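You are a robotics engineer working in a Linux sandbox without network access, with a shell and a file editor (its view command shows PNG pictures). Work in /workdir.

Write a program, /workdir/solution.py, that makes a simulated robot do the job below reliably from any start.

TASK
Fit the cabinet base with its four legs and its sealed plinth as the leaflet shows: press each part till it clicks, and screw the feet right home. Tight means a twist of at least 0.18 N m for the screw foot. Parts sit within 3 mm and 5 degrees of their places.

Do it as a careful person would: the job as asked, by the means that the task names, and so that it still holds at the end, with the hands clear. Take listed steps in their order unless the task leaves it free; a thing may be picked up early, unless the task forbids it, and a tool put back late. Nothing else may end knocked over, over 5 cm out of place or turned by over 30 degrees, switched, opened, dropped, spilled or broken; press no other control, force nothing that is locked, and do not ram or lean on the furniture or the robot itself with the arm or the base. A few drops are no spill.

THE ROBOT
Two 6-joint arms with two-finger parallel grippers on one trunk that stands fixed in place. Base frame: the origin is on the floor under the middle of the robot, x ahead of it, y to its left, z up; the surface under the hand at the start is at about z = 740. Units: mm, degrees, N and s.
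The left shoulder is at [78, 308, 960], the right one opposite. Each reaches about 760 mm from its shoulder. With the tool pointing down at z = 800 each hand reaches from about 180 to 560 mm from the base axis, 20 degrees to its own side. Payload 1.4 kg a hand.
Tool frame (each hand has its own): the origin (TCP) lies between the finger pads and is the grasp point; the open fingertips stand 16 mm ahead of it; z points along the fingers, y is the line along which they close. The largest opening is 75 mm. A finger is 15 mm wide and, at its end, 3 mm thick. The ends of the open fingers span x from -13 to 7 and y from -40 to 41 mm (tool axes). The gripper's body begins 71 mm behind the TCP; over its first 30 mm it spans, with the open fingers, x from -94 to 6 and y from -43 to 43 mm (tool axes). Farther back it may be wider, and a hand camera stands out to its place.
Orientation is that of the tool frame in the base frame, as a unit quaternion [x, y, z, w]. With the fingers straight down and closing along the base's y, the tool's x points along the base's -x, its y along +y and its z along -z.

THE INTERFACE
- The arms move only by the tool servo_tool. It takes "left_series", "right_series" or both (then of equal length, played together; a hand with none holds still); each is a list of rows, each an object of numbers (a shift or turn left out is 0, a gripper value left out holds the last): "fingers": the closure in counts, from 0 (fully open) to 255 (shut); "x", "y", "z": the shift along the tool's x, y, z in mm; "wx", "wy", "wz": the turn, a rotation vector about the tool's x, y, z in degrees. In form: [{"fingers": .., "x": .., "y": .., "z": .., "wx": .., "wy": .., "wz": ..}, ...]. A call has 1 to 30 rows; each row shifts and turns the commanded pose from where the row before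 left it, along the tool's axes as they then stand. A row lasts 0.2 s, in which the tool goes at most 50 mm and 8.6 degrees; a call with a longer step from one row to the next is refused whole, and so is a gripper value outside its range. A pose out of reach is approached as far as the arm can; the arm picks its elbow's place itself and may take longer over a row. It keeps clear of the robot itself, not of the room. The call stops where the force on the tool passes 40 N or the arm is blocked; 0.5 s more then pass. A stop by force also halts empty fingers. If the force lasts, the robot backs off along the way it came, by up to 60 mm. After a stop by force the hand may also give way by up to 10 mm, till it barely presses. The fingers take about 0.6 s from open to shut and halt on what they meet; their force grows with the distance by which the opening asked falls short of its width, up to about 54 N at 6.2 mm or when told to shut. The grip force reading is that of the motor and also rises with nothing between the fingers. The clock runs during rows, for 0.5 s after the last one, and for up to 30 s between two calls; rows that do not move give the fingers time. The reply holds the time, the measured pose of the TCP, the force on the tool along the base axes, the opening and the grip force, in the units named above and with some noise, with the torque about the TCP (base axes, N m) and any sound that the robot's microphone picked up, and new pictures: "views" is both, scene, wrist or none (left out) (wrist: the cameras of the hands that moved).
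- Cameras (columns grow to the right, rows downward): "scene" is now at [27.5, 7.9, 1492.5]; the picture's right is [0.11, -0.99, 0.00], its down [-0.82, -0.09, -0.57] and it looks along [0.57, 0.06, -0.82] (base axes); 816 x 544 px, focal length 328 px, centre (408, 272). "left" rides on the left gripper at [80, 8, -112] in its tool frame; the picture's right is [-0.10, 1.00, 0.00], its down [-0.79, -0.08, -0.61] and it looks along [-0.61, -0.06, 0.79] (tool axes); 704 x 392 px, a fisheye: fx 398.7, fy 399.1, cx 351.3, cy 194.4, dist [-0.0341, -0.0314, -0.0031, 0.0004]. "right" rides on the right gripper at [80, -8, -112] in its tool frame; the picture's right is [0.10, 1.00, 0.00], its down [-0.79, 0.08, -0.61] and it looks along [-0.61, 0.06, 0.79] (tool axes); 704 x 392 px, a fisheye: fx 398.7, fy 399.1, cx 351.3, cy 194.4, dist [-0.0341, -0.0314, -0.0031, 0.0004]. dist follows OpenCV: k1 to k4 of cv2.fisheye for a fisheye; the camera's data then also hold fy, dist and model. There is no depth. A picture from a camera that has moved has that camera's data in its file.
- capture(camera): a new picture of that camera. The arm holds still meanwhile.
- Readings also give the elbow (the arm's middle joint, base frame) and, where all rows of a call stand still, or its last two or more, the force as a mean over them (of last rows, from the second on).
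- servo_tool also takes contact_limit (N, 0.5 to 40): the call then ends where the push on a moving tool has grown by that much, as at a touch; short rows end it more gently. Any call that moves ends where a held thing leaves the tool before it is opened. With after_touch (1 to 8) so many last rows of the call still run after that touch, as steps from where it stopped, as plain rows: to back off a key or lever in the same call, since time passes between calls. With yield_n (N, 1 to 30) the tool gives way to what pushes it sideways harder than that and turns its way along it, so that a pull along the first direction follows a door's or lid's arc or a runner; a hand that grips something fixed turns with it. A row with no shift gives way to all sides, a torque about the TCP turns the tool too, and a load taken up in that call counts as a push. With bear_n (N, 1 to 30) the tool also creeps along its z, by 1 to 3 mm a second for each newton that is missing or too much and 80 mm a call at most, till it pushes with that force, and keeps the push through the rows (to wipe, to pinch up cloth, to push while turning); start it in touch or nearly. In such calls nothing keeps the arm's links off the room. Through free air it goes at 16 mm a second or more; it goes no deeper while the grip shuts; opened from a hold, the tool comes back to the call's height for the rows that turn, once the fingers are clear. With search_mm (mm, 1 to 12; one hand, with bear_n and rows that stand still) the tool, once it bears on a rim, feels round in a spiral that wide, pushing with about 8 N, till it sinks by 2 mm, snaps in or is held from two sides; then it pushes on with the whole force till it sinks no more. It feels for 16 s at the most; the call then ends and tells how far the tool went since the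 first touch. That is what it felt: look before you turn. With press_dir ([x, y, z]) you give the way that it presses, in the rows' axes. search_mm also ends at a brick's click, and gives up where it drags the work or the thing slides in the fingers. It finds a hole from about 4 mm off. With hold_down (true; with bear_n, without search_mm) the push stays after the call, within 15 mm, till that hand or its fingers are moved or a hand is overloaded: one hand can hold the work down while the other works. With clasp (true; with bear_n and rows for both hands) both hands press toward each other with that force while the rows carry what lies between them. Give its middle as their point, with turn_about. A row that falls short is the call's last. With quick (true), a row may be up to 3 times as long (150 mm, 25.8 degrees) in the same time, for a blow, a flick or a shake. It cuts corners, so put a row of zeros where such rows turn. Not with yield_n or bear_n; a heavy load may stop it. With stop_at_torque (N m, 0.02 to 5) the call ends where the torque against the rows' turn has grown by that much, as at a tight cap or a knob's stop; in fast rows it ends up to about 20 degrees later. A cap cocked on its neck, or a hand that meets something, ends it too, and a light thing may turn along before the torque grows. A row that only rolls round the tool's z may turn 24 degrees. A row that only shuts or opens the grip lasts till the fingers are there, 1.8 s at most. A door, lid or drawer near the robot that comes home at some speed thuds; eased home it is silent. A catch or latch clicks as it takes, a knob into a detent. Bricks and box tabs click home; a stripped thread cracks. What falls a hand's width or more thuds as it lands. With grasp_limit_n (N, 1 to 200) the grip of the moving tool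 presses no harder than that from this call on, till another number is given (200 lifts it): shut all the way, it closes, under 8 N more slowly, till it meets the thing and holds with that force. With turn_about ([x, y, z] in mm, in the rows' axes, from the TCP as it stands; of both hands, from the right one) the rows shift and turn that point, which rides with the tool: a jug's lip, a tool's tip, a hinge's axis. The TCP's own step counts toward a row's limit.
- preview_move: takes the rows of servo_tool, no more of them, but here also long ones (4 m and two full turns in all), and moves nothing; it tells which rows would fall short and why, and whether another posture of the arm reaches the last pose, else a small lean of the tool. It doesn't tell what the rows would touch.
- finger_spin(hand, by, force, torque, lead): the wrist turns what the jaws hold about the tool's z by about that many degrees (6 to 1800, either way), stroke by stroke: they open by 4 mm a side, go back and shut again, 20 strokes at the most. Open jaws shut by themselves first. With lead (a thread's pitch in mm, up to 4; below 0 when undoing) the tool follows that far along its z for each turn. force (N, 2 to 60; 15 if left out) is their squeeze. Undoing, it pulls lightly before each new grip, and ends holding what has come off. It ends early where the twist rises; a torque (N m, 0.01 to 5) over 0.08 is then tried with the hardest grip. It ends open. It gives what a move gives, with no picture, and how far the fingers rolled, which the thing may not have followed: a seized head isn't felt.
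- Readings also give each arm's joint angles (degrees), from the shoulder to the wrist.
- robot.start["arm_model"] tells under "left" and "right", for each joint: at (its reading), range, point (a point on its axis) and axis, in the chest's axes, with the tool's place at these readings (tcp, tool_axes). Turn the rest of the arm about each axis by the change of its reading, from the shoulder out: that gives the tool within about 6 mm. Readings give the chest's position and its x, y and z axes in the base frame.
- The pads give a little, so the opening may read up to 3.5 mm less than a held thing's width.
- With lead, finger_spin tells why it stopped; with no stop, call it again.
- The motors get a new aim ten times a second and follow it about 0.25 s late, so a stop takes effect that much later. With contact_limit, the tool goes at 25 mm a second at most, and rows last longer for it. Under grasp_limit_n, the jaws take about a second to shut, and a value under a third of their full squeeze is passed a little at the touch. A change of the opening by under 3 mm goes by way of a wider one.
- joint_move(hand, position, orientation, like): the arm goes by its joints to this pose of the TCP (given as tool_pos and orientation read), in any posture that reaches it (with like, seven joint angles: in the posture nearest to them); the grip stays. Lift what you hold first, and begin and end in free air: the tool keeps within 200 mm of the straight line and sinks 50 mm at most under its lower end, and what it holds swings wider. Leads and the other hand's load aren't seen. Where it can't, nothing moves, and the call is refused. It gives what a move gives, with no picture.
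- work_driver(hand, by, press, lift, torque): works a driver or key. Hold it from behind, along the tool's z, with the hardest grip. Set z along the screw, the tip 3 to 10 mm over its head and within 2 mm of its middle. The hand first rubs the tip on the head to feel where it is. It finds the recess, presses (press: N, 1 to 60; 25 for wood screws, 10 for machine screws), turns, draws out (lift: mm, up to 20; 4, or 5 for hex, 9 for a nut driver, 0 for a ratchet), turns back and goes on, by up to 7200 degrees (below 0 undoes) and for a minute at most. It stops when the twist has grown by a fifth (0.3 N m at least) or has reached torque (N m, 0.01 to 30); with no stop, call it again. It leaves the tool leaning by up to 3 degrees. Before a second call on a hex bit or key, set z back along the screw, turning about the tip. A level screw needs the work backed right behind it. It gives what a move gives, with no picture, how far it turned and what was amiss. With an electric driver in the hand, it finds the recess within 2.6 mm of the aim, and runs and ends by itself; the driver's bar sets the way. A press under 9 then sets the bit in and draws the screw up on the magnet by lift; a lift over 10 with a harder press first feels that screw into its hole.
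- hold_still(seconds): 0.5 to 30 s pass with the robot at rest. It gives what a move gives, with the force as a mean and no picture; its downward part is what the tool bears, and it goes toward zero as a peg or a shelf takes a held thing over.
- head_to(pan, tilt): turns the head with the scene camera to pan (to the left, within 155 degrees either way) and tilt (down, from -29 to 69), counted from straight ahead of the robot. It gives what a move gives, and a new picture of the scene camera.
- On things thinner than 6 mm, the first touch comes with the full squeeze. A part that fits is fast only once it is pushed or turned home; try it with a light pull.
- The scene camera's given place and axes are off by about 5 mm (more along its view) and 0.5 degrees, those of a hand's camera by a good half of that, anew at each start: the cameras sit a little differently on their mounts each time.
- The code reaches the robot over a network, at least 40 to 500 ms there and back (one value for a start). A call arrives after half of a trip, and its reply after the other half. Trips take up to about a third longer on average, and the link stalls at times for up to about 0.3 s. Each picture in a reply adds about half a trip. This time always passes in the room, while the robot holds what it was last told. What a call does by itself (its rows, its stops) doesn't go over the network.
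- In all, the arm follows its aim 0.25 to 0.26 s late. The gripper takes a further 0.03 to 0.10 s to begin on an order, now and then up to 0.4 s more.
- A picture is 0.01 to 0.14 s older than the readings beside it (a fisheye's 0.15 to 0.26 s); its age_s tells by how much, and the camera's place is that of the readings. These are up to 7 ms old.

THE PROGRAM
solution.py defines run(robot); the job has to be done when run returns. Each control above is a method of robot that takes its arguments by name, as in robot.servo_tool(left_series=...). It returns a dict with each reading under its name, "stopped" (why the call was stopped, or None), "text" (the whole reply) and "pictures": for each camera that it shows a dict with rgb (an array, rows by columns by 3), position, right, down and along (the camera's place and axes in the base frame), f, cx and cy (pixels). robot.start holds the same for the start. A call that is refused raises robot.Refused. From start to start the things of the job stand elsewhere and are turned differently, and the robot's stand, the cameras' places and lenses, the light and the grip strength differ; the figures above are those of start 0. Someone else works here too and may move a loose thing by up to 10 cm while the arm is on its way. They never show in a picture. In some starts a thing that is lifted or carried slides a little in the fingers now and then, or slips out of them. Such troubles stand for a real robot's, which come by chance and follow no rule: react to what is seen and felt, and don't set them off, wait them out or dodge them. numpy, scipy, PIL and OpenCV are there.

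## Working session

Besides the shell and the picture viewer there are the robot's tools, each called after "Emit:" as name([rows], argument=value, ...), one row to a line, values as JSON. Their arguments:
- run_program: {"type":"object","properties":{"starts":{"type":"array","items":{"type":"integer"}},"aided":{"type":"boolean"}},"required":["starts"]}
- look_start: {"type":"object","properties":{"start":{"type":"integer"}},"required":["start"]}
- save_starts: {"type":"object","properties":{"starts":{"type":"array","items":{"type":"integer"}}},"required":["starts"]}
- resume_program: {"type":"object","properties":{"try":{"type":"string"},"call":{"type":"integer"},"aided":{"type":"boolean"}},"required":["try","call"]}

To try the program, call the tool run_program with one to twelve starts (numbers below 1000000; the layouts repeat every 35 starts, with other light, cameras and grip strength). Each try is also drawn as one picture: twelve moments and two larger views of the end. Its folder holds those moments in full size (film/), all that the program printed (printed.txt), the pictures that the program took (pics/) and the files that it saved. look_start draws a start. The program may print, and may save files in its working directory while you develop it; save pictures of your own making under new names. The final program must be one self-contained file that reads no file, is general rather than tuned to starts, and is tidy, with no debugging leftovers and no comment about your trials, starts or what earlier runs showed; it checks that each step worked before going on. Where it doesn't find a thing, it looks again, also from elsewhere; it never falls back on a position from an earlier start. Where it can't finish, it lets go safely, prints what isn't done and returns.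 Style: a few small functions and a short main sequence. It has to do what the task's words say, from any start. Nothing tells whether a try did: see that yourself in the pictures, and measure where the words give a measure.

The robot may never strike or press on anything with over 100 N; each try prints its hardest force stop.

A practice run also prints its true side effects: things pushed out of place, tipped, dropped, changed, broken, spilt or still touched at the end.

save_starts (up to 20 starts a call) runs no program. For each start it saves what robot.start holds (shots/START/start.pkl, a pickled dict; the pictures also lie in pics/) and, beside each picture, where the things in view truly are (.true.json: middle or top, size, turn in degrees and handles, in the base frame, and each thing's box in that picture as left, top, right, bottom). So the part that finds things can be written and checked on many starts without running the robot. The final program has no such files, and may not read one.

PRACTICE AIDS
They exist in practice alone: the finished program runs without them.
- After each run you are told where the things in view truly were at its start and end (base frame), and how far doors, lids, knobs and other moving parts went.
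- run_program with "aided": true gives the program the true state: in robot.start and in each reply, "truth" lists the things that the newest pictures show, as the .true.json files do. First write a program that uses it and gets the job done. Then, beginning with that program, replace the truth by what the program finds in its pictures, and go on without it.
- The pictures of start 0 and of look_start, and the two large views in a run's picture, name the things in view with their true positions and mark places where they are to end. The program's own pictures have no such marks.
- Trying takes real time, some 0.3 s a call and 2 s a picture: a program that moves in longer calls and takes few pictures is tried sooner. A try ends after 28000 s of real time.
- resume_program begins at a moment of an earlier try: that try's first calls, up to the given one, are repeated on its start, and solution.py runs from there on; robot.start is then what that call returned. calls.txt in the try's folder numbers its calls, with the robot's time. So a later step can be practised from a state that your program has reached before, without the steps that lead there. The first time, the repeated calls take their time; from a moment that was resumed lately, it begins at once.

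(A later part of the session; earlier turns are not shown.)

```bash
cd /workdir && ls && wc -l src/*.py dev/*.py && cat src/a_geometry.py src/b_shapes.py src/c_views.py
```

```text
__pycache__
dev
pics
runs
shots
solution.py
src
start0
   89 src/a_geometry.py
  142 src/b_shapes.py
  155 src/c_views.py
  215 src/d_arm.py
  108 src/e_bench.py
  129 src/f_calibrate.py
   28 src/h_grasp.py
   38 dev/base0.py
   24 dev/base1.py
   32 dev/kin.py
   38 dev/lib.py
   26 dev/m1.py
   10 dev/m2.py
   12 dev/mont.py
    8 dev/mr.py
   57 dev/rec.py
   23 dev/t1.py
   32 dev/t10.py
   19 dev/t11.py
   18 dev/t12.py
   19 dev/t13.py
   29 dev/t14.py
   35 dev/t15.py
   35 dev/t15b.py
   11 dev/t16.py
   17 dev/t17.py
    9 dev/t18.py
   20 dev/t19.py
   13 dev/t2.py
   25 dev/t20.py
   29 dev/t3.py
   13 dev/t4.py
    8 dev/t5.py
   14 dev/t6.py
   14 dev/t7.py
   24 dev/t8.py
   31 dev/t9.py
    7 dev/truth.py
   92 dev/v0.py
   46 dev/x.py
 1694 total
"""Fits a cabinet base with four legs, two plinth clips, the plinth board and its sealing strip.

Every thing is found by matching a simple solid model of it to the edges in a picture.  The base
panel doubles as the target on which the arms and cameras are calibrated.  Parts are pressed home
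by loading the arm's soft joints.  Units are mm, degrees and N; a pose is a 4 x 4 matrix.
"""
from copy import copy
from dataclasses import dataclass
from itertools import product

import cv2
import numpy as np
from numpy.linalg import inv, norm, solve
from scipy.spatial.transform import Rotation

X, Y, Z = np.eye(3)
TABLE = 740.0


class Setback(Exception):
    """A step did not work out; it may be tried again."""


# ---------------------------------------------------------------- geometry

def unit(v):
    return v / (norm(v, axis=-1, keepdims=True) + 1e-12)


def pose(axes, origin):
    T = np.eye(4)
    T[:3, :3], T[:3, 3] = axes, origin
    return T


def shift(v):
    return pose(np.eye(3), v)


def turn(v):
    """The pose turned by a rotation vector."""
    return pose(cv2.Rodrigues(np.radians(np.asarray(v, float)))[0], 0)


def twist(v):
    """The pose for six numbers: a rotation vector, then a shift."""
    return shift(v[3:6]) @ turn(v[:3])


def untwist(T):
    return np.r_[Rotation.from_matrix(T[:3, :3]).as_rotvec(degrees=True), T[:3, 3]]


def carry(T, points):
    return np.asarray(points) @ T[:3, :3].T + T[:3, 3]


def aligned(origin, z, y):
    """The pose with this z axis whose y axis is nearest to the given one."""
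    x = unit(np.cross(y, z))
    return pose(np.c_[x, np.cross(unit(z), x), unit(z)], origin)


def level(T, height):
    """The upright pose at this height that is nearest to T."""
    return aligned([*T[:2, 3], height], Z, T[:3, 1])


def downward(yaw, pitch=0):
    """A tool that points down, its camera facing along yaw, pitched that way by some degrees."""
    return turn(Z * yaw) @ turn(Y * (180 - pitch))


def heading(v):
    return np.degrees(np.arctan2(v[1], v[0]))


def tilt(T):
    return np.degrees(np.arccos(np.clip(T[2, 2], -1, 1)))


def apart(A, B):
    return norm(A[:3, 3] - B[:3, 3])


def wrapped(angle):
    return (angle + 180) % 360 - 180


# ---------------------------------------------------------------- solid models
# An edge sample is a row of point, tangent, outward direction and polarity
# (+1: brighter outside, -1: darker outside, 0: either).

def line_edge(a, b, outward, step, polarity=0):
    a, b = np.array(a, float), np.array(b, float)
    n = max(1, round(norm(b - a) / step))
    points = a + np.outer((np.arange(n) + 0.5) / n, b - a)
    return np.c_[points, np.tile(np.r_[unit(b - a), unit(np.array(outward)), polarity], (n, 1))]


def circle_edge(centre, radius, outward, upward, step, polarity=0):
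    angles = np.linspace(0, 2 * np.pi, max(12, round(2 * np.pi * radius / step)), endpoint=False)
    radial = np.c_[np.cos(angles), np.sin(angles), 0 * angles]
    return np.c_[centre + radius * radial, np.cross(Z, radial),
                 unit(outward * radial + upward * Z), 0 * angles + polarity]


def polygon_edge(corners, step, polarity):
    corners = np.array(corners, float)
    return np.vstack([line_edge(a, b, (a + b) / 2 - corners.mean(0), step, polarity)
                      for a, b in zip(corners, np.roll(corners, 1, 0))])


def box_edges(box, step):
    limits = np.reshape(box, (3, 2))
    middle, half = limits.mean(1), np.diff(limits)[:, 0] / 2
    edges = []
    for out in map(np.array, product((-1, 0, 1), repeat=3)):
        if abs(out).sum() == 2:
            at, along = middle + half * out, half * (out == 0)
            edges.append(line_edge(at - along, at + along, out, step))
    return np.vstack(edges)


class Shape:
    """A solid of rings (r0, r1, z0, z1) about z and boxes (x0, x1, y0, y1, z0, z1)."""

    def __init__(self, name, rings=(), boxes=(), outline=1, step=3.0, rounding=0.0, marks=None):
        self.name, self.rings, self.boxes = name, rings, boxes
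        self.outline, self.step = outline, step
        edges = [box_edges(box, step) for box in boxes]
        for r0, r1, *ends in rings:
            edges += [circle_edge(z * Z, r, out, up, step)
                      for r, out in ((r0, -1), (r1, 1)) if r for z, up in zip(ends, (-1, 1))]
        self.rims, convex = self.true_edges(np.vstack(edges))
        self.rounding = rounding * convex[:, None]
        self.points = self.rims[:, :3]
        self.bottom, self.top = self.points[:, 2].min(), self.points[:, 2].max()
        self.radius = norm(self.points, axis=1).max()
        self.marks = marks

    def true_edges(self, edges):
        """Drops the seams between pieces, makes creases point into the open, and tells the ridges."""
        out, side = edges[:, 6:9], np.cross(edges[:, 3:6], edges[:, 6:9])
        ways = np.array([out, side, -side])
        free = self.distance(edges[:, :3] + 0.3 * ways) > 0
        edges[:, 6:9] = (ways * free[..., None]).sum(0)
        kept = free.sum(0) % 2 == 1
        return edges[kept], free.all(0)[kept]

    def distance(self, points):
        """Roughly how far the points lie outside the solid (below zero: inside)."""
        x, y, z = np.moveaxis(points, -1, 0)
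        r, most = np.hypot(x, y), np.maximum.reduce
        parts = [most([(r0 or -99) - r, r - r1, z0 - z, z - z1]) for r0, r1, z0, z1 in self.rings]
        parts += [most([x0 - x, x - x1, y0 - y, y - y1, z0 - z, z - z1])
                  for x0, x1, y0, y1, z0, z1 in self.boxes]
        return np.minimum.reduce(parts)

    def blocks(self, starts, directions, reach=75.0, step=2.0):
        lengths = np.arange(1, reach, step, dtype=np.float32)[:, None, None]
        return self.distance(np.float32(starts) + lengths * np.float32(directions)).min(0) < 0

    def edges(self, eye):
        """The edge samples that can be seen from a point."""
        if self.marks is not None:
            return self.marks
        rims, out = self.rims.copy(), self.rims[:, 6:9]
        normal = unit(np.cross(rims[:, 3:6], eye - self.points))
        share = (normal * out).sum(1, keepdims=True)
        rims[:, :3] += self.rounding * (np.where(abs(share) > 0.7, normal * np.sign(share), out) - 1.41 * out)
        edges = [rims]
        for (_, r, z0, z1), side in product(self.rings, (-1, 1)):
            if norm(eye[:2]) > r + 1:
                angle = np.arctan2(eye[1], eye[0]) + side * np.arccos(r / norm(eye[:2]))
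                out = np.array([np.cos(angle), np.sin(angle), 0])
                edges.append(line_edge(r * out + z0 * Z, r * out + z1 * Z, out, self.step))
        edges = np.vstack(edges)
        sight = unit(eye - edges[:, :3])
        seen = ~self.blocks(edges[:, :3] + (0.4 + 0.7 * self.rounding.max()) * edges[:, 6:9], sight)
        edges, sight = edges[seen], sight[seen]
        edges[:, 9] = self.outline * ~self.blocks(edges[:, :3] + 1.5 * edges[:, 6:9], -sight)
        return edges


def knurled(shape, lobes, depth):
    """Makes a shape's widest rims wavy."""
    radii = norm(shape.points[:, :2], axis=1)
    for edge in (shape.rims[k] for k in np.flatnonzero(radii > radii.max() - 0.1)):
        radial, phase = unit(edge[:3] * [1, 1, 0]), lobes * np.arctan2(edge[1], edge[0])
        edge[:3] += depth * np.cos(phase) * radial
        edge[3:6] -= depth * lobes / radii.max() * np.sin(phase) * radial
    return shape


def rectangle(x, y0, y1):
    return [(-x, y0, 0), (x, y0, 0), (x, y1, 0), (-x, y1, 0)]


# The panel's frame lies on its top face, with y towards the blue (plinth) edge.
HOLES = [np.array([x, y, 0.0]) for y in (45, -100) for x in (-115, 115)]
PANEL = Shape("base panel", boxes=[(-160, 160, -140, 140, -18, 0)], marks=np.vstack(
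    [polygon_edge(rectangle(160, -140, 140), 7, -1), polygon_edge(rectangle(150, 115, 133), 7, 1)]
    + [circle_edge(hole, 7.4, 1, 0, 3, 1) for hole in HOLES]))
SOCKET = Shape("leg socket", [(0, 7, -17.5, -6.5), (0, 27.8, -6.3, -2.9), (14.2, 19, -3, 17.2)])
TUBE = Shape("leg tube", [(0, 13.8, -38.6, -21), (0, 19, -21, -17), (10, 16, -17, 38.7)])
FOOT = Shape("screw foot", [(0, 8.2, -18.5, 4), (0, 25.3, 4, 18.3)])
CLIP = Shape("plinth clip", [(16.4, 20, -7.7, 7.7)],
             [(-14, 14, 17, 29.4, -7.7, 7.7), (-14, 14, 34.2, 37.3, -7.7, 7.7),
              (-14, -11.1, 14, 36, -7.7, 7.7), (11.1, 14, 14, 36, -7.7, 7.7)], outline=-1, step=3)
BOARD = Shape("plinth board", outline=0, boxes=[(-160, 160, -8, 8, -46, 46)] + [
    (x - half, x + half, *rest) for x in (-115, 115) for half, *rest in
    [(13, -9.5, -8, 2, 34), (10, -15, -9, 2, 9), (10, -18, -15, -15, 9)]])
STRIP = Shape("sealing strip", outline=0, step=5,
              boxes=[(-160, 160, -10.5, 10.5, -4, 4), (-160, 160, -0.7, 0.7, 4, 10)])
TRAY = Shape("tray", boxes=[(-160, 160, -80, 80, -25, 0)], outline=0, step=10)
LEAFLET = Shape("leaflet", boxes=[(-215, 215, -3, 40, 0, 320)], step=40)
STAND = Shape("robot's stand", boxes=[(-200, 170, -405, 405, 780, 865)], step=40)


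@dataclass(eq=False)
class Thing:
    shape: Shape
    T: np.ndarray
    fitted: bool = False

    @property
    def at(self):
        return self.T[:3, 3]


# ---------------------------------------------------------------- pictures and model fitting

def sample(image, pixels):
    flat = np.float32(pixels).reshape(-1, pixels.shape[-2], 2)
    values = cv2.remap(image, flat, None, cv2.INTER_LINEAR, borderMode=cv2.BORDER_REPLICATE)
    return values.reshape(pixels.shape[:-1] + image.shape[2:])


class View:
    """A picture with its lens, the camera's pose and a mask of the pixels that can be used."""

    def __init__(self, picture):
        self.rgb = cv2.GaussianBlur(np.float32(picture["rgb"]), (0, 0), 0.7)
        self.focal = np.array([picture["f"], picture.get("fy", picture["f"])])
        self.centre = np.array([picture["cx"], picture["cy"]]) - 0.5
        self.lens = np.r_[picture["dist"][::-1], 1] if "dist" in picture else None
        self.T = aligned(picture["position"], np.array(picture["along"]), picture["down"])
        self.free = np.zeros(self.rgb.shape[:2], np.float32)
        self.free[3:-3, 3:-3] = 1
        self.gradients = {}

    def project(self, points):
        local = (np.asarray(points) - self.T[:3, 3]) @ self.T[:3, :3]
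        across, depth = local[..., :2], local[..., 2:]
        if self.lens is None:
            return across / np.maximum(depth, 1) * self.focal + self.centre
        radius = norm(across, axis=-1, keepdims=True) + 1e-9
        angle = np.minimum(np.arctan2(radius, depth), 1.3)
        return across / radius * angle * np.polyval(self.lens, angle ** 2) * self.focal + self.centre

    def rays(self, pixels):
        flat = (np.asarray(pixels) - self.centre) / self.focal
        radius = norm(flat, axis=-1, keepdims=True) + 1e-9
        angle = np.arctan(radius)
        for _ in range(0 if self.lens is None else 12):
            angle = radius / np.polyval(self.lens, angle ** 2)
        return np.concatenate([flat / radius * np.sin(angle), np.cos(angle)], -1) @ self.T[:3, :3].T

    def on_level(self, pixels, height):
        """Where the pixels' rays meet a level plane."""
        rays = self.rays(pixels)
        return self.T[:3, 3] + rays * (height - self.T[2, 3]) / np.minimum(rays[..., 2:], -0.01)

    def sees(self, points):
        return sample(self.free, self.project(points)) > 0.9

    def slopes(self, blur):
        """The direction of the brightness gradient; its length nears 1 on a distinct edge."""
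        if blur not in self.gradients:
            grey = cv2.GaussianBlur(np.sqrt(self.rgb.mean(2) + 20), (0, 0), blur)
            change = np.dstack(np.gradient(grey)[::-1]) * (blur + 1)
            size = np.sqrt((change ** 2).sum(2) + 0.15 ** 2)
            self.gradients[blur] = np.float32(change * (self.free / size)[..., None])
        return self.gradients[blur]

    def hide(self, points, margin):
        """Masks out the hull of some points."""
        hull = cv2.convexHull(np.int32(self.project(points).round()))
        cv2.fillConvexPoly(self.free, hull, 0)
        cv2.polylines(self.free, [hull], True, 0, 2 * margin)


def seen_edges(view, shape, T, screens=(), anywhere=False):
    """The shape's edge samples in the base frame, without those behind the screening things."""
    local, eye = shape.edges(carry(inv(T), view.T[:3, 3])), view.T[:3, 3]
    edges = np.c_[carry(T, local[:, :3]), local[:, 3:6] @ T[:3, :3].T,
                  local[:, 6:9] @ T[:3, :3].T, local[:, 9]]
    edges = edges[view.sees(edges[:, :3]) | anywhere]
    for thing in screens:
        sight = unit(eye - edges[:, :3]) @ thing.T[:3, :3]
        starts = carry(inv(thing.T), edges[:, :3])
        skip = np.maximum(2, -(starts * sight).sum(1, keepdims=True) - thing.shape.radius)
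        edges = edges[~thing.shape.blocks(starts + skip * sight, sight, 2 * thing.shape.radius, 3)]
    return edges


def edge_pixels(view, edges):
    """The samples' pixels, with the edges' tangents and outward normals in the picture."""
    points = edges[:, :3]
    at = view.project(points)
    along = unit(view.project(points + 0.1 * edges[:, 3:6]) - at)
    normal = along[:, ::-1] * [1, -1]
    normal[((view.project(points + 0.1 * edges[:, 6:9]) - at) * normal).sum(1) < 0] *= -1
    return at, along, normal


def match_edges(view, edges, reach):
    """For each edge sample: its normal in the picture, the pixel of the likeliest edge along
    that normal, and how distinct that edge is (0 to 1)."""
    (at, along, normal), polarity = edge_pixels(view, edges), edges[:, 9:]
    steps = np.arange(-reach - 1.5, reach + 1.6, 0.5)
    line = at[:, None] + steps[:, None] * normal[:, None]
    colour = np.mean([sample(view.rgb, line + k * along[:, None]) for k in (-2.4, -0.8, 0.8, 2.4)], 0)
    change, steps = colour[:, 4:] - colour[:, :-4], steps[3:-3]
    size = norm(change, axis=2) / np.sqrt(colour[:, 2:-2].mean(2) + 20)
    before, here, after = size[:, :-2], size[:, 1:-1], size[:, 2:]
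    peak = (here >= before) & (here > after) & (change[:, 1:-1].sum(2) * polarity >= 0)
    merit = peak * np.sqrt(here) * np.exp(-0.7 * (steps / reach) ** 2)
    pick = np.arange(len(at)), merit.argmax(1)
    bend = np.minimum(before[pick] - 2 * here[pick] + after[pick], -1e-6)
    found = at + normal * (steps[pick[1]] + np.clip((before - after)[pick] / bend / 4, -1, 1))[:, None]
    distinct = peak[pick] * here[pick] ** 2 / (here[pick] ** 2 + 1)
    return normal, found, distinct * (sample(view.free, found) > 0.9)


def edge_equations(view, edges, T, reach):
    """The misses (px) of the edge samples, their slopes by a twist of T, and their weights."""
    normal, found, weight = match_edges(view, edges, reach)
    local = carry(inv(T), edges[:, :3])
    moved = np.array([carry(T @ twist(step), local) for step in np.eye(7, 6, -1) * 0.01])
    misses = ((view.project(moved) - found) * normal).sum(2)
    return misses[0], (misses[1:] - misses[0]).T / 0.01, weight


@dataclass
class Fit:
    T: np.ndarray
    support: float           # the share of the model's edges that the pictures bear out
    information: np.ndarray  # the inverse covariance of a twist of T


def fit(views, shape, T, spread, reaches=(8, 5, 3, 2), screens=(), prior=None):
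    """Fits a shape's pose to the pictures' edges.  The spread tells how far the pose may stray
    from the prior one (else from T), as a twist in its own axes."""
    prior = T if prior is None else prior
    stiffness = np.diag(1 / np.square(np.array(spread, float)))
    for reach in reaches:
        sets = [(view, seen_edges(view, shape, T, screens)) for view in views]
        sets = [edge_equations(view, edges, T, reach) for view, edges in sets if len(edges) > 11]
        if not sets:
            return Fit(T, 0.0, stiffness)
        miss, slope, distinct = map(np.concatenate, zip(*sets))
        strayed, step = untwist(inv(prior) @ T), np.zeros(6)
        for scale in np.array([0.8, 0.5, 0.35, 0.3, 0.3]) * reach:
            weight = distinct / (1 + ((miss + slope @ step) / scale / 1.5) ** 2) ** 2 / (2 * scale) ** 2
            information = slope.T @ (slope * weight[:, None]) + stiffness
            step = -solve(information, slope.T @ (weight * miss) + stiffness @ strayed)
        T = T @ twist(step)
    return Fit(T, float(np.mean(distinct * np.exp(-((miss + slope @ step) / 1.3) ** 2))), information)


def slide(view, shape, T, radius, blur, screens=()):
    """Slides a shape across the picture by up to a radius (px); gives the best score and pose."""
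    edges = seen_edges(view, shape, T, screens, anywhere=True)
    at, along, normal = edge_pixels(view, edges)
    steps = np.arange(-radius, radius + 0.1, 1.5 * blur)
    moves = np.array([move for move in product(steps, steps) if np.hypot(*move) <= radius + blur])
    slopes = sample(view.slopes(blur), at + moves[:, None])
    across, askew = (np.einsum("ijk,jk->ij", slopes, np.float32(way)) for way in (normal, along))
    score = (np.where(edges[:, 9], across * edges[:, 9], abs(across)) - abs(askew) / 2).mean(1)
    eye, pixel = view.T[:3, 3], at.mean(0)
    swing = np.cross(view.rays(pixel), view.rays(pixel + moves[score.argmax()]))
    return score.max(), shift(eye) @ turn(np.degrees(swing)) @ shift(-eye) @ T
```

```bash
cd /workdir && cat src/d_arm.py src/e_bench.py
```

```text
# ---------------------------------------------------------------- one arm

JOINTS = [0, 1, 3, 4, 5, 6]                           # where the six joints are in the readings
UPRIGHT = np.array([0, 0, 90, 0, 90, 0])              # the readings from which angles count here
LINKS = np.array([(20, 0, 0), (0, 0, 264), (245, 0, 60), (74, 0, 0), (0, 0, 0)], float)
FLANGE = twist([0, 90, 0, 166.3, 0, -44])
STIFFNESS = np.radians([80, 80, 80, 11, 10, 10]) * 1000   # N mm a degree
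SLACK = np.array([0.28, 0.7, 0.55, 0.42, 0.45, 0.42])     # lag from friction
BACKLASH = np.array([0.17, 0.05, 0, 0.02, 0.055, 0.065])
SAG = np.array([0, 0.18, 0, 0.5, 1.1, 0])                 # for each 100 mm of the hand's lever
FINGER = np.array([(16, -7, 2.5), (3, -16, 4.8), (-10, -25, 7), (-28, -40, 14),
                   (-50, -70, 23), (-62, -94, 24)])   # sections: z, x of the back edge, thickness
OPEN = 75.0


def finger_corners(side, opening, sections):
    return np.array([(x, side * (opening / 2 + y), z) for z, back, thick in sections
                     for x in np.linspace(6, back, 2 + int(-back // 12)) for y in (0, thick)])


def hand_balls(opening):
    """Balls (x, y, z, radius) that stand for the hand, in its tool frame."""
    fingers = np.vstack([finger_corners(side, opening, FINGER) for side in (-1, 1)])
    body = [(x, y, -82, 20) for x in (-12, -44, -76) for y in (-28, 0, 28)]
    return np.vstack([np.c_[fingers, np.zeros(len(fingers))], body,
                      [(-44, 0, -125, 34), (20, 0, -125, 14), (50, 0, -125, 14), (90, 0, -124, 27)]])


def rows_between(A, B):
    step = untwist(inv(A) @ B)
    count = int(max(norm(step[:3]) / 8.4, norm(step[3:]) / 48)) + 1
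    marks = [twist(step * k / count) for k in range(count + 1)]
    return [dict(zip(("wx", "wy", "wz", "x", "y", "z"), untwist(inv(a) @ b).tolist()))
            for a, b in zip(marks, marks[1:])]


class Arm:
    """One arm: its calibrated kinematics, its camera, and moves that allow for joint friction."""

    def __init__(self, robot, side):
        self.robot, self.side = robot, side
        self.outward = 1 if side == "left" else -1
        self.base = np.array([60, 300 * self.outward, 960.0])
        self.signs = np.array([-self.outward, 1, 1, 1, self.outward, -self.outward])
        ranges = np.array(robot.start["arm_model"][side]["range"])[JOINTS]
        self.limits = np.sort((ranges.T - UPRIGHT) * self.signs, 0)
        self.errors = np.zeros((4, 6))  # the joints' offsets and sags, twists of the base and the camera
        self.lean, self.play = np.zeros(6), np.zeros(6)   # taken-up friction and backlash
        self.held, self.grip = None, None                 # the thing in the hand, and its pose there
        self.clicks = 0
        self.read(robot.start)
        self.aim = self.q.copy()
        self.mount = inv(self.frames(self.q)[-1]) @ View(robot.start["pictures"][side]).T

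    # kinematics

    def frames(self, q):
        T, frames = np.eye(4), []
        for link, axis, angle in zip([self.base, *LINKS], (Z, Y, Y, Y, Z, X), q):
            T = T @ pose(cv2.Rodrigues(axis * np.radians(angle))[0], link)
            frames.append(T)
        return np.array(frames + [T @ FLANGE])

    def jacobian(self, q, point=(0, 0, 0)):
        """How a point of the tool (mm) and the tool's turn follow each joint, per radian."""
        frames = self.frames(q)
        axes = frames[range(6), :3, [2, 1, 1, 1, 2, 0]]
        return np.c_[np.cross(axes, carry(frames[-1], point) - frames[:6, :3, 3]), axes].T

    def sag(self, angles):
        return -(SAG + self.errors[1]) * self.jacobian(angles, (-35, 0, -100))[2] / 100

    def true_frames(self, q):
        angles = q + self.errors[0]
        mounting = shift(self.base) @ twist(self.errors[2]) @ shift(-self.base)
        return mounting @ self.frames(angles + self.sag(angles))

    def tool_at(self, q):
        return self.true_frames(q)[-1]

    def camera_at(self, q):
        return self.tool_at(q) @ twist(self.errors[3]) @ self.mount

    @property
    def tool(self):
        return self.tool_at(self.q + self.play)

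    def joints_for(self, T, margin=0.0):
        """The joint angles for a tool pose, or None where it is out of reach."""
        flange = inv(shift(self.base) @ twist(self.errors[2])) @ T @ inv(FLANGE)
        wrist = flange[:3, 3]
        plane = turn(Z * heading(wrist))[:3, :3].T
        wrist, (ahead, across, _) = plane @ wrist, (plane @ flange[:3, :3]).T
        pitch, yaw = np.degrees([np.arctan2(-ahead[2], ahead[0]), np.arcsin(ahead[1] * 0.999999)])
        pitch = wrapped(pitch - 45) + 45
        across = (turn(Y * pitch) @ turn(Z * yaw))[:3, :3].T @ across
        span = wrist - LINKS[0] - turn(Y * pitch)[:3, :3] @ LINKS[3]
        upper, fore, length = norm(LINKS[1]), norm(LINKS[2]), norm(span)
        if not 100 < length < upper + fore - 1 - margin:
            return None
        rise = heading(span[::2])
        lift = np.degrees(np.arccos((upper ** 2 + length ** 2 - fore ** 2) / (2 * upper * length)))
        droop = np.degrees(np.arccos((fore ** 2 + length ** 2 - upper ** 2) / (2 * fore * length)))
        shoulder, forearm = 90 - rise - lift, droop - rise + heading(LINKS[2, ::2])
        angles = np.array([-heading(plane[:, 0]), shoulder, forearm - shoulder, pitch - forearm,
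                           yaw, heading(across[1:])])
        q = angles - self.errors[0] - self.sag(angles)
        return q if ((q > self.limits[0] + margin) & (q < self.limits[1] - margin)).all() else None

    def reach(self, T):
        q = self.joints_for(T)
        if q is None:
            raise Setback(f"out of the {self.side} arm's reach")
        return q

    def line(self, A, B, step=10.0, margin=0.0):
        """The joint angles along a straight move of the tool, or None."""
        way = untwist(inv(A) @ B)
        count = int(max(norm(way[3:]), 3 * norm(way[:3])) / step) + 1
        path = [self.joints_for(A @ twist(way * (k + 1) / count), margin) for k in range(count)]
        return None if any(q is None for q in path) else path

    def balls(self, q, opening):
        frames = self.true_frames(q)
        hand, (elbow, wrist, knuckle) = hand_balls(opening), frames[2:5, :3, 3]
        links = np.vstack([np.linspace(elbow, wrist, 5), knuckle, knuckle + 40 * frames[4, :3, 2]])
        return np.vstack([np.c_[carry(frames[-1], hand[:, :3]), hand[:, 3]], np.c_[links, [42] * 7]])

    # talking to the robot

    def read(self, reply):
        q = (np.array(reply[self.side + "_joint angles"])[JOINTS] - UPRIGHT) * self.signs
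        slope = np.radians(self.jacobian(q)[:3])
        miss = reply[self.side + "_tool_pos"] - self.frames(q)[-1, :3, 3]
        self.q = q + slope.T @ solve(slope @ slope.T + 12 * np.eye(3), miss)
        self.width = reply[self.side + "_grip_width"]
        self.force = np.array(reply.get(self.side + "_mean force", reply[self.side + "_force"]))
        self.clicks += any(sound in reply["text"] for sound in ("snap", "click"))

    def send(self, aims, opening=None, rest=1, **options):
        """Leads the command through these joint angles, one to a row."""
        poses = [self.frames(aim)[-1] for aim in [self.aim, *aims]]
        rows = [row for A, B in zip(poses, poses[1:]) for row in rows_between(A, B)]
        rows += [{"x": 0.0} for _ in range(rest)]
        if opening is not None:
            rows[0]["fingers"] = round(255 * (1 - min(opening, OPEN) / OPEN))
        for aim in aims:
            lean = self.lean + aim - self.aim
            self.aim, self.lean = aim, np.clip(lean, -SLACK, SLACK)
            self.play = np.clip(self.play - (lean - self.lean), -BACKLASH, BACKLASH)
        for first in range(0, len(rows), 30):
            reply = self.robot.servo_tool(**{self.side + "_series": rows[first:first + 30]}, **options)
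            self.read(reply)
            if reply["stopped"]:
                self.aim, self.lean = self.q.copy(), np.zeros(6)
                return reply["stopped"]
        return None

    def follow(self, path, opening=None, bias=0.0, **options):
        """Moves through these joint angles, each joint led by as much as friction holds it back."""
        aims, lean, last = [], self.lean, self.q + self.play
        for q in path:
            lean = np.clip(lean + SLACK * (q - last) / 0.1, -SLACK, SLACK)
            aims.append(q + bias + lean * (1 + BACKLASH / SLACK))
            last = q
        stopped = self.send(aims, opening, **options)
        if stopped:
            raise Setback(f"the {self.side} arm was stopped: {stopped}")

    @property
    def bias(self):
        """The part of the command's lead that bears loads."""
        return self.aim - self.q - self.lean

    def move(self, T, step=10.0, opening=None):
        """Moves the tool straight to a pose, by a step (mm) a row."""
        path = self.line(self.tool, T, step)
        if path is None:
            raise Setback(f"out of the {self.side} arm's reach")
        self.follow(path, opening, self.bias)

    def settle(self, T, point=(0, 0, 10), within=0.7, tries=6):
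        """Nudges the joints until a point of the tool is where the pose T would have it.  The
        wrist makes up for what the large joints, which stick more, have left."""
        goal = self.reach(T)
        leads = self.aim - self.q - 0.6 * self.lean + 0.6 * np.outer([-1, 1], SLACK)
        for _ in range(tries):
            miss, change = carry(T, point) - carry(self.tool, point), goal - self.q - self.play
            if norm(miss[:2]) < within and abs(miss[2]) < within + 0.6 and abs(change).max() < 1.2:
                return
            slope = np.radians(self.jacobian(self.q, point)[:3]) * [0.15, 0.25, 0.3, 1, 1, 0.3]
            change *= abs(change) > 0.5
            left = miss - np.radians(self.jacobian(self.q, point)[:3]) @ change
            change += slope.T @ solve(slope @ slope.T + np.diag([0.3, 0.3, 2]), left) * [0.15, 0.25, 0.3, 1, 1, 0.3]
            moved, ways = abs(change) > 0.07, (np.int32(change > 0), range(6))
            self.send([np.where(moved, self.q + change + leads[ways], self.aim)], rest=0)
            leads[ways] = np.where(moved, self.aim - self.q, leads[ways])

    def set_fingers(self, opening, **options):
        self.send([], opening, rest=2, **options)

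    def look(self):
        view = View(self.robot.capture(camera=self.side)["pictures"][self.side])
        view.q = self.q + self.play
        return self.register(view, self.width)

    def register(self, view, opening, margin=3):
        """Gives a view its calibrated pose and masks the hand in it."""
        view.T, view.tool = self.camera_at(view.q), self.tool_at(view.q)
        for side, k in product((-1, 1), range(len(FINGER) - 1)):
            view.hide(carry(view.tool, finger_corners(side, opening, FINGER[k:k + 2])), margin)
        view.hide(carry(view.tool, list(product((6, -94), (-62, 0, 62), (-61, -100)))), margin)
        return view


# ---------------------------------------------------------------- the bench: keeping clear

READY = np.array([0, 0, 15, 65, 0, 0.0])    # a posture with the hand high above the bench


class Bench:
    """The arms and what is known of the things around them."""

    def __init__(self, robot):
        self.robot = robot
        self.arms = [Arm(robot, "left"), Arm(robot, "right")]
        self.things = [Thing(STAND, np.eye(4))]
        self.panel = None
        self.scene_error = np.eye(4)

    def other(self, arm):
        return self.arms[arm is self.arms[0]]

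    def all(self, shape, fitted=False):
        return [thing for thing in self.things if thing.shape is shape and thing.fitted == fitted]

    def clearance(self, balls, ignore=()):
        """For each set of balls, the gap to the table and to the things on it."""
        balls = np.array(balls)
        gaps = balls[..., 2] - balls[..., 3] - TABLE
        for thing in self.things:
            if thing in ignore or any(thing is arm.held for arm in self.arms):
                continue
            near = norm(balls[..., :3] - thing.at, axis=-1) < thing.shape.radius + 70
            if near.any():
                gap = thing.shape.distance(carry(inv(thing.T), balls[near][:, :3])) - balls[near][:, 3]
                gaps[near] = np.minimum(gaps[near], gap)
        return gaps.min(-1)

    def scene(self):
        view = View(self.robot.capture(camera="scene")["pictures"]["scene"])
        view.T = view.T @ self.scene_error
        return view


def gap_between(some, others):
    return (norm(some[..., None, :3] - others[:, :3], axis=-1) - some[..., 3:] - others[:, 3]).min((-1, -2))


def loaded_balls(arm, q, opening):
    """The arm's balls, with those of the thing that it holds."""
    balls = arm.balls(q, opening)
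    if arm.held is None:
        return balls
    points = arm.held.shape.points
    points = carry(arm.tool_at(q) @ arm.grip, points[::max(3, len(points) // 150)])
    return np.vstack([balls, np.c_[points, np.full(len(points), 2)]])


def joint_path(start, goal, step):
    count = int(np.max(abs(goal - start) * [1.4, 1.4, 1, 0.8, 0.7, 0.6]) / step) + 2
    share = np.arange(1, count + 1) / count
    return list(start + np.outer(share - np.sin(2 * np.pi * share) / 9, goal - start))


def ways_up(arm, q):
    """Postures above this one, from near to far."""
    T = arm.tool_at(q)
    inward = unit((arm.base - T[:3, 3]) * [1, 1, 0])
    raised = [arm.joints_for(shift(up * Z + back * inward) @ T, 1)
              for up, back in ((50, 0), (50, 30), (110, 0), (110, 50), (160, 100))]
    ready = [np.r_[q[0], READY[1:5], q[5]], np.r_[q[0], -20, 25, 50, 0, q[5]]]
    return [q] + [posture for posture in raised if posture is not None] + ready


def route(bench, arm, goal, opening):
    """The shortest of some routes by raised postures that keeps clear of everything."""
    other = bench.other(arm)
    other_balls, known = loaded_balls(other, other.q, other.width)[::-2], {}

    def gaps(path):
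        balls = np.array([loaded_balls(arm, q, opening) for q in path])
        return np.minimum(bench.clearance(balls), gap_between(balls[:, ::-2], other_balls))

    def clear(a, b):
        if (id(a), id(b)) not in known:
            path = joint_path(a, b, 3)
            tools = [arm.tool_at(q) for q in path]
            wanted = [[min(18, gap - 2 + apart(T, end) / 8) for T in tools] for end, gap in ends]
            known[id(a), id(b)] = (gaps(path) > np.min(wanted, 0)).all()
        return known[id(a), id(b)]

    ends = list(zip((arm.tool_at(arm.q), arm.tool_at(goal)), gaps([arm.q, goal])))
    routes = [[arm.q, a, b, goal] for a, b in product(ways_up(arm, arm.q), ways_up(arm, goal))]
    for stops in sorted(routes, key=lambda stops: norm(np.diff(stops, axis=0), axis=1).sum()):
        if all(clear(a, b) for a, b in zip(stops, stops[1:]) if a is not b):
            return stops
    raise Setback(f"no clear route for the {arm.side} arm")


def travel(bench, arm, goal, opening=None):
    """Takes the arm through free air to these joint angles."""
    stops = route(bench, arm, goal, max(arm.width, opening or 0))
    step = 4.5 if arm.held else 7
    arm.follow([q for a, b in zip(stops, stops[1:]) if a is not b for q in joint_path(a, b, step)], opening)


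def park(bench, arm):
    goal = READY + [75 * arm.outward, 0, 0, 0, 0, 0]
    if abs(goal - arm.q).max() > 5:
        travel(bench, arm, goal)
```

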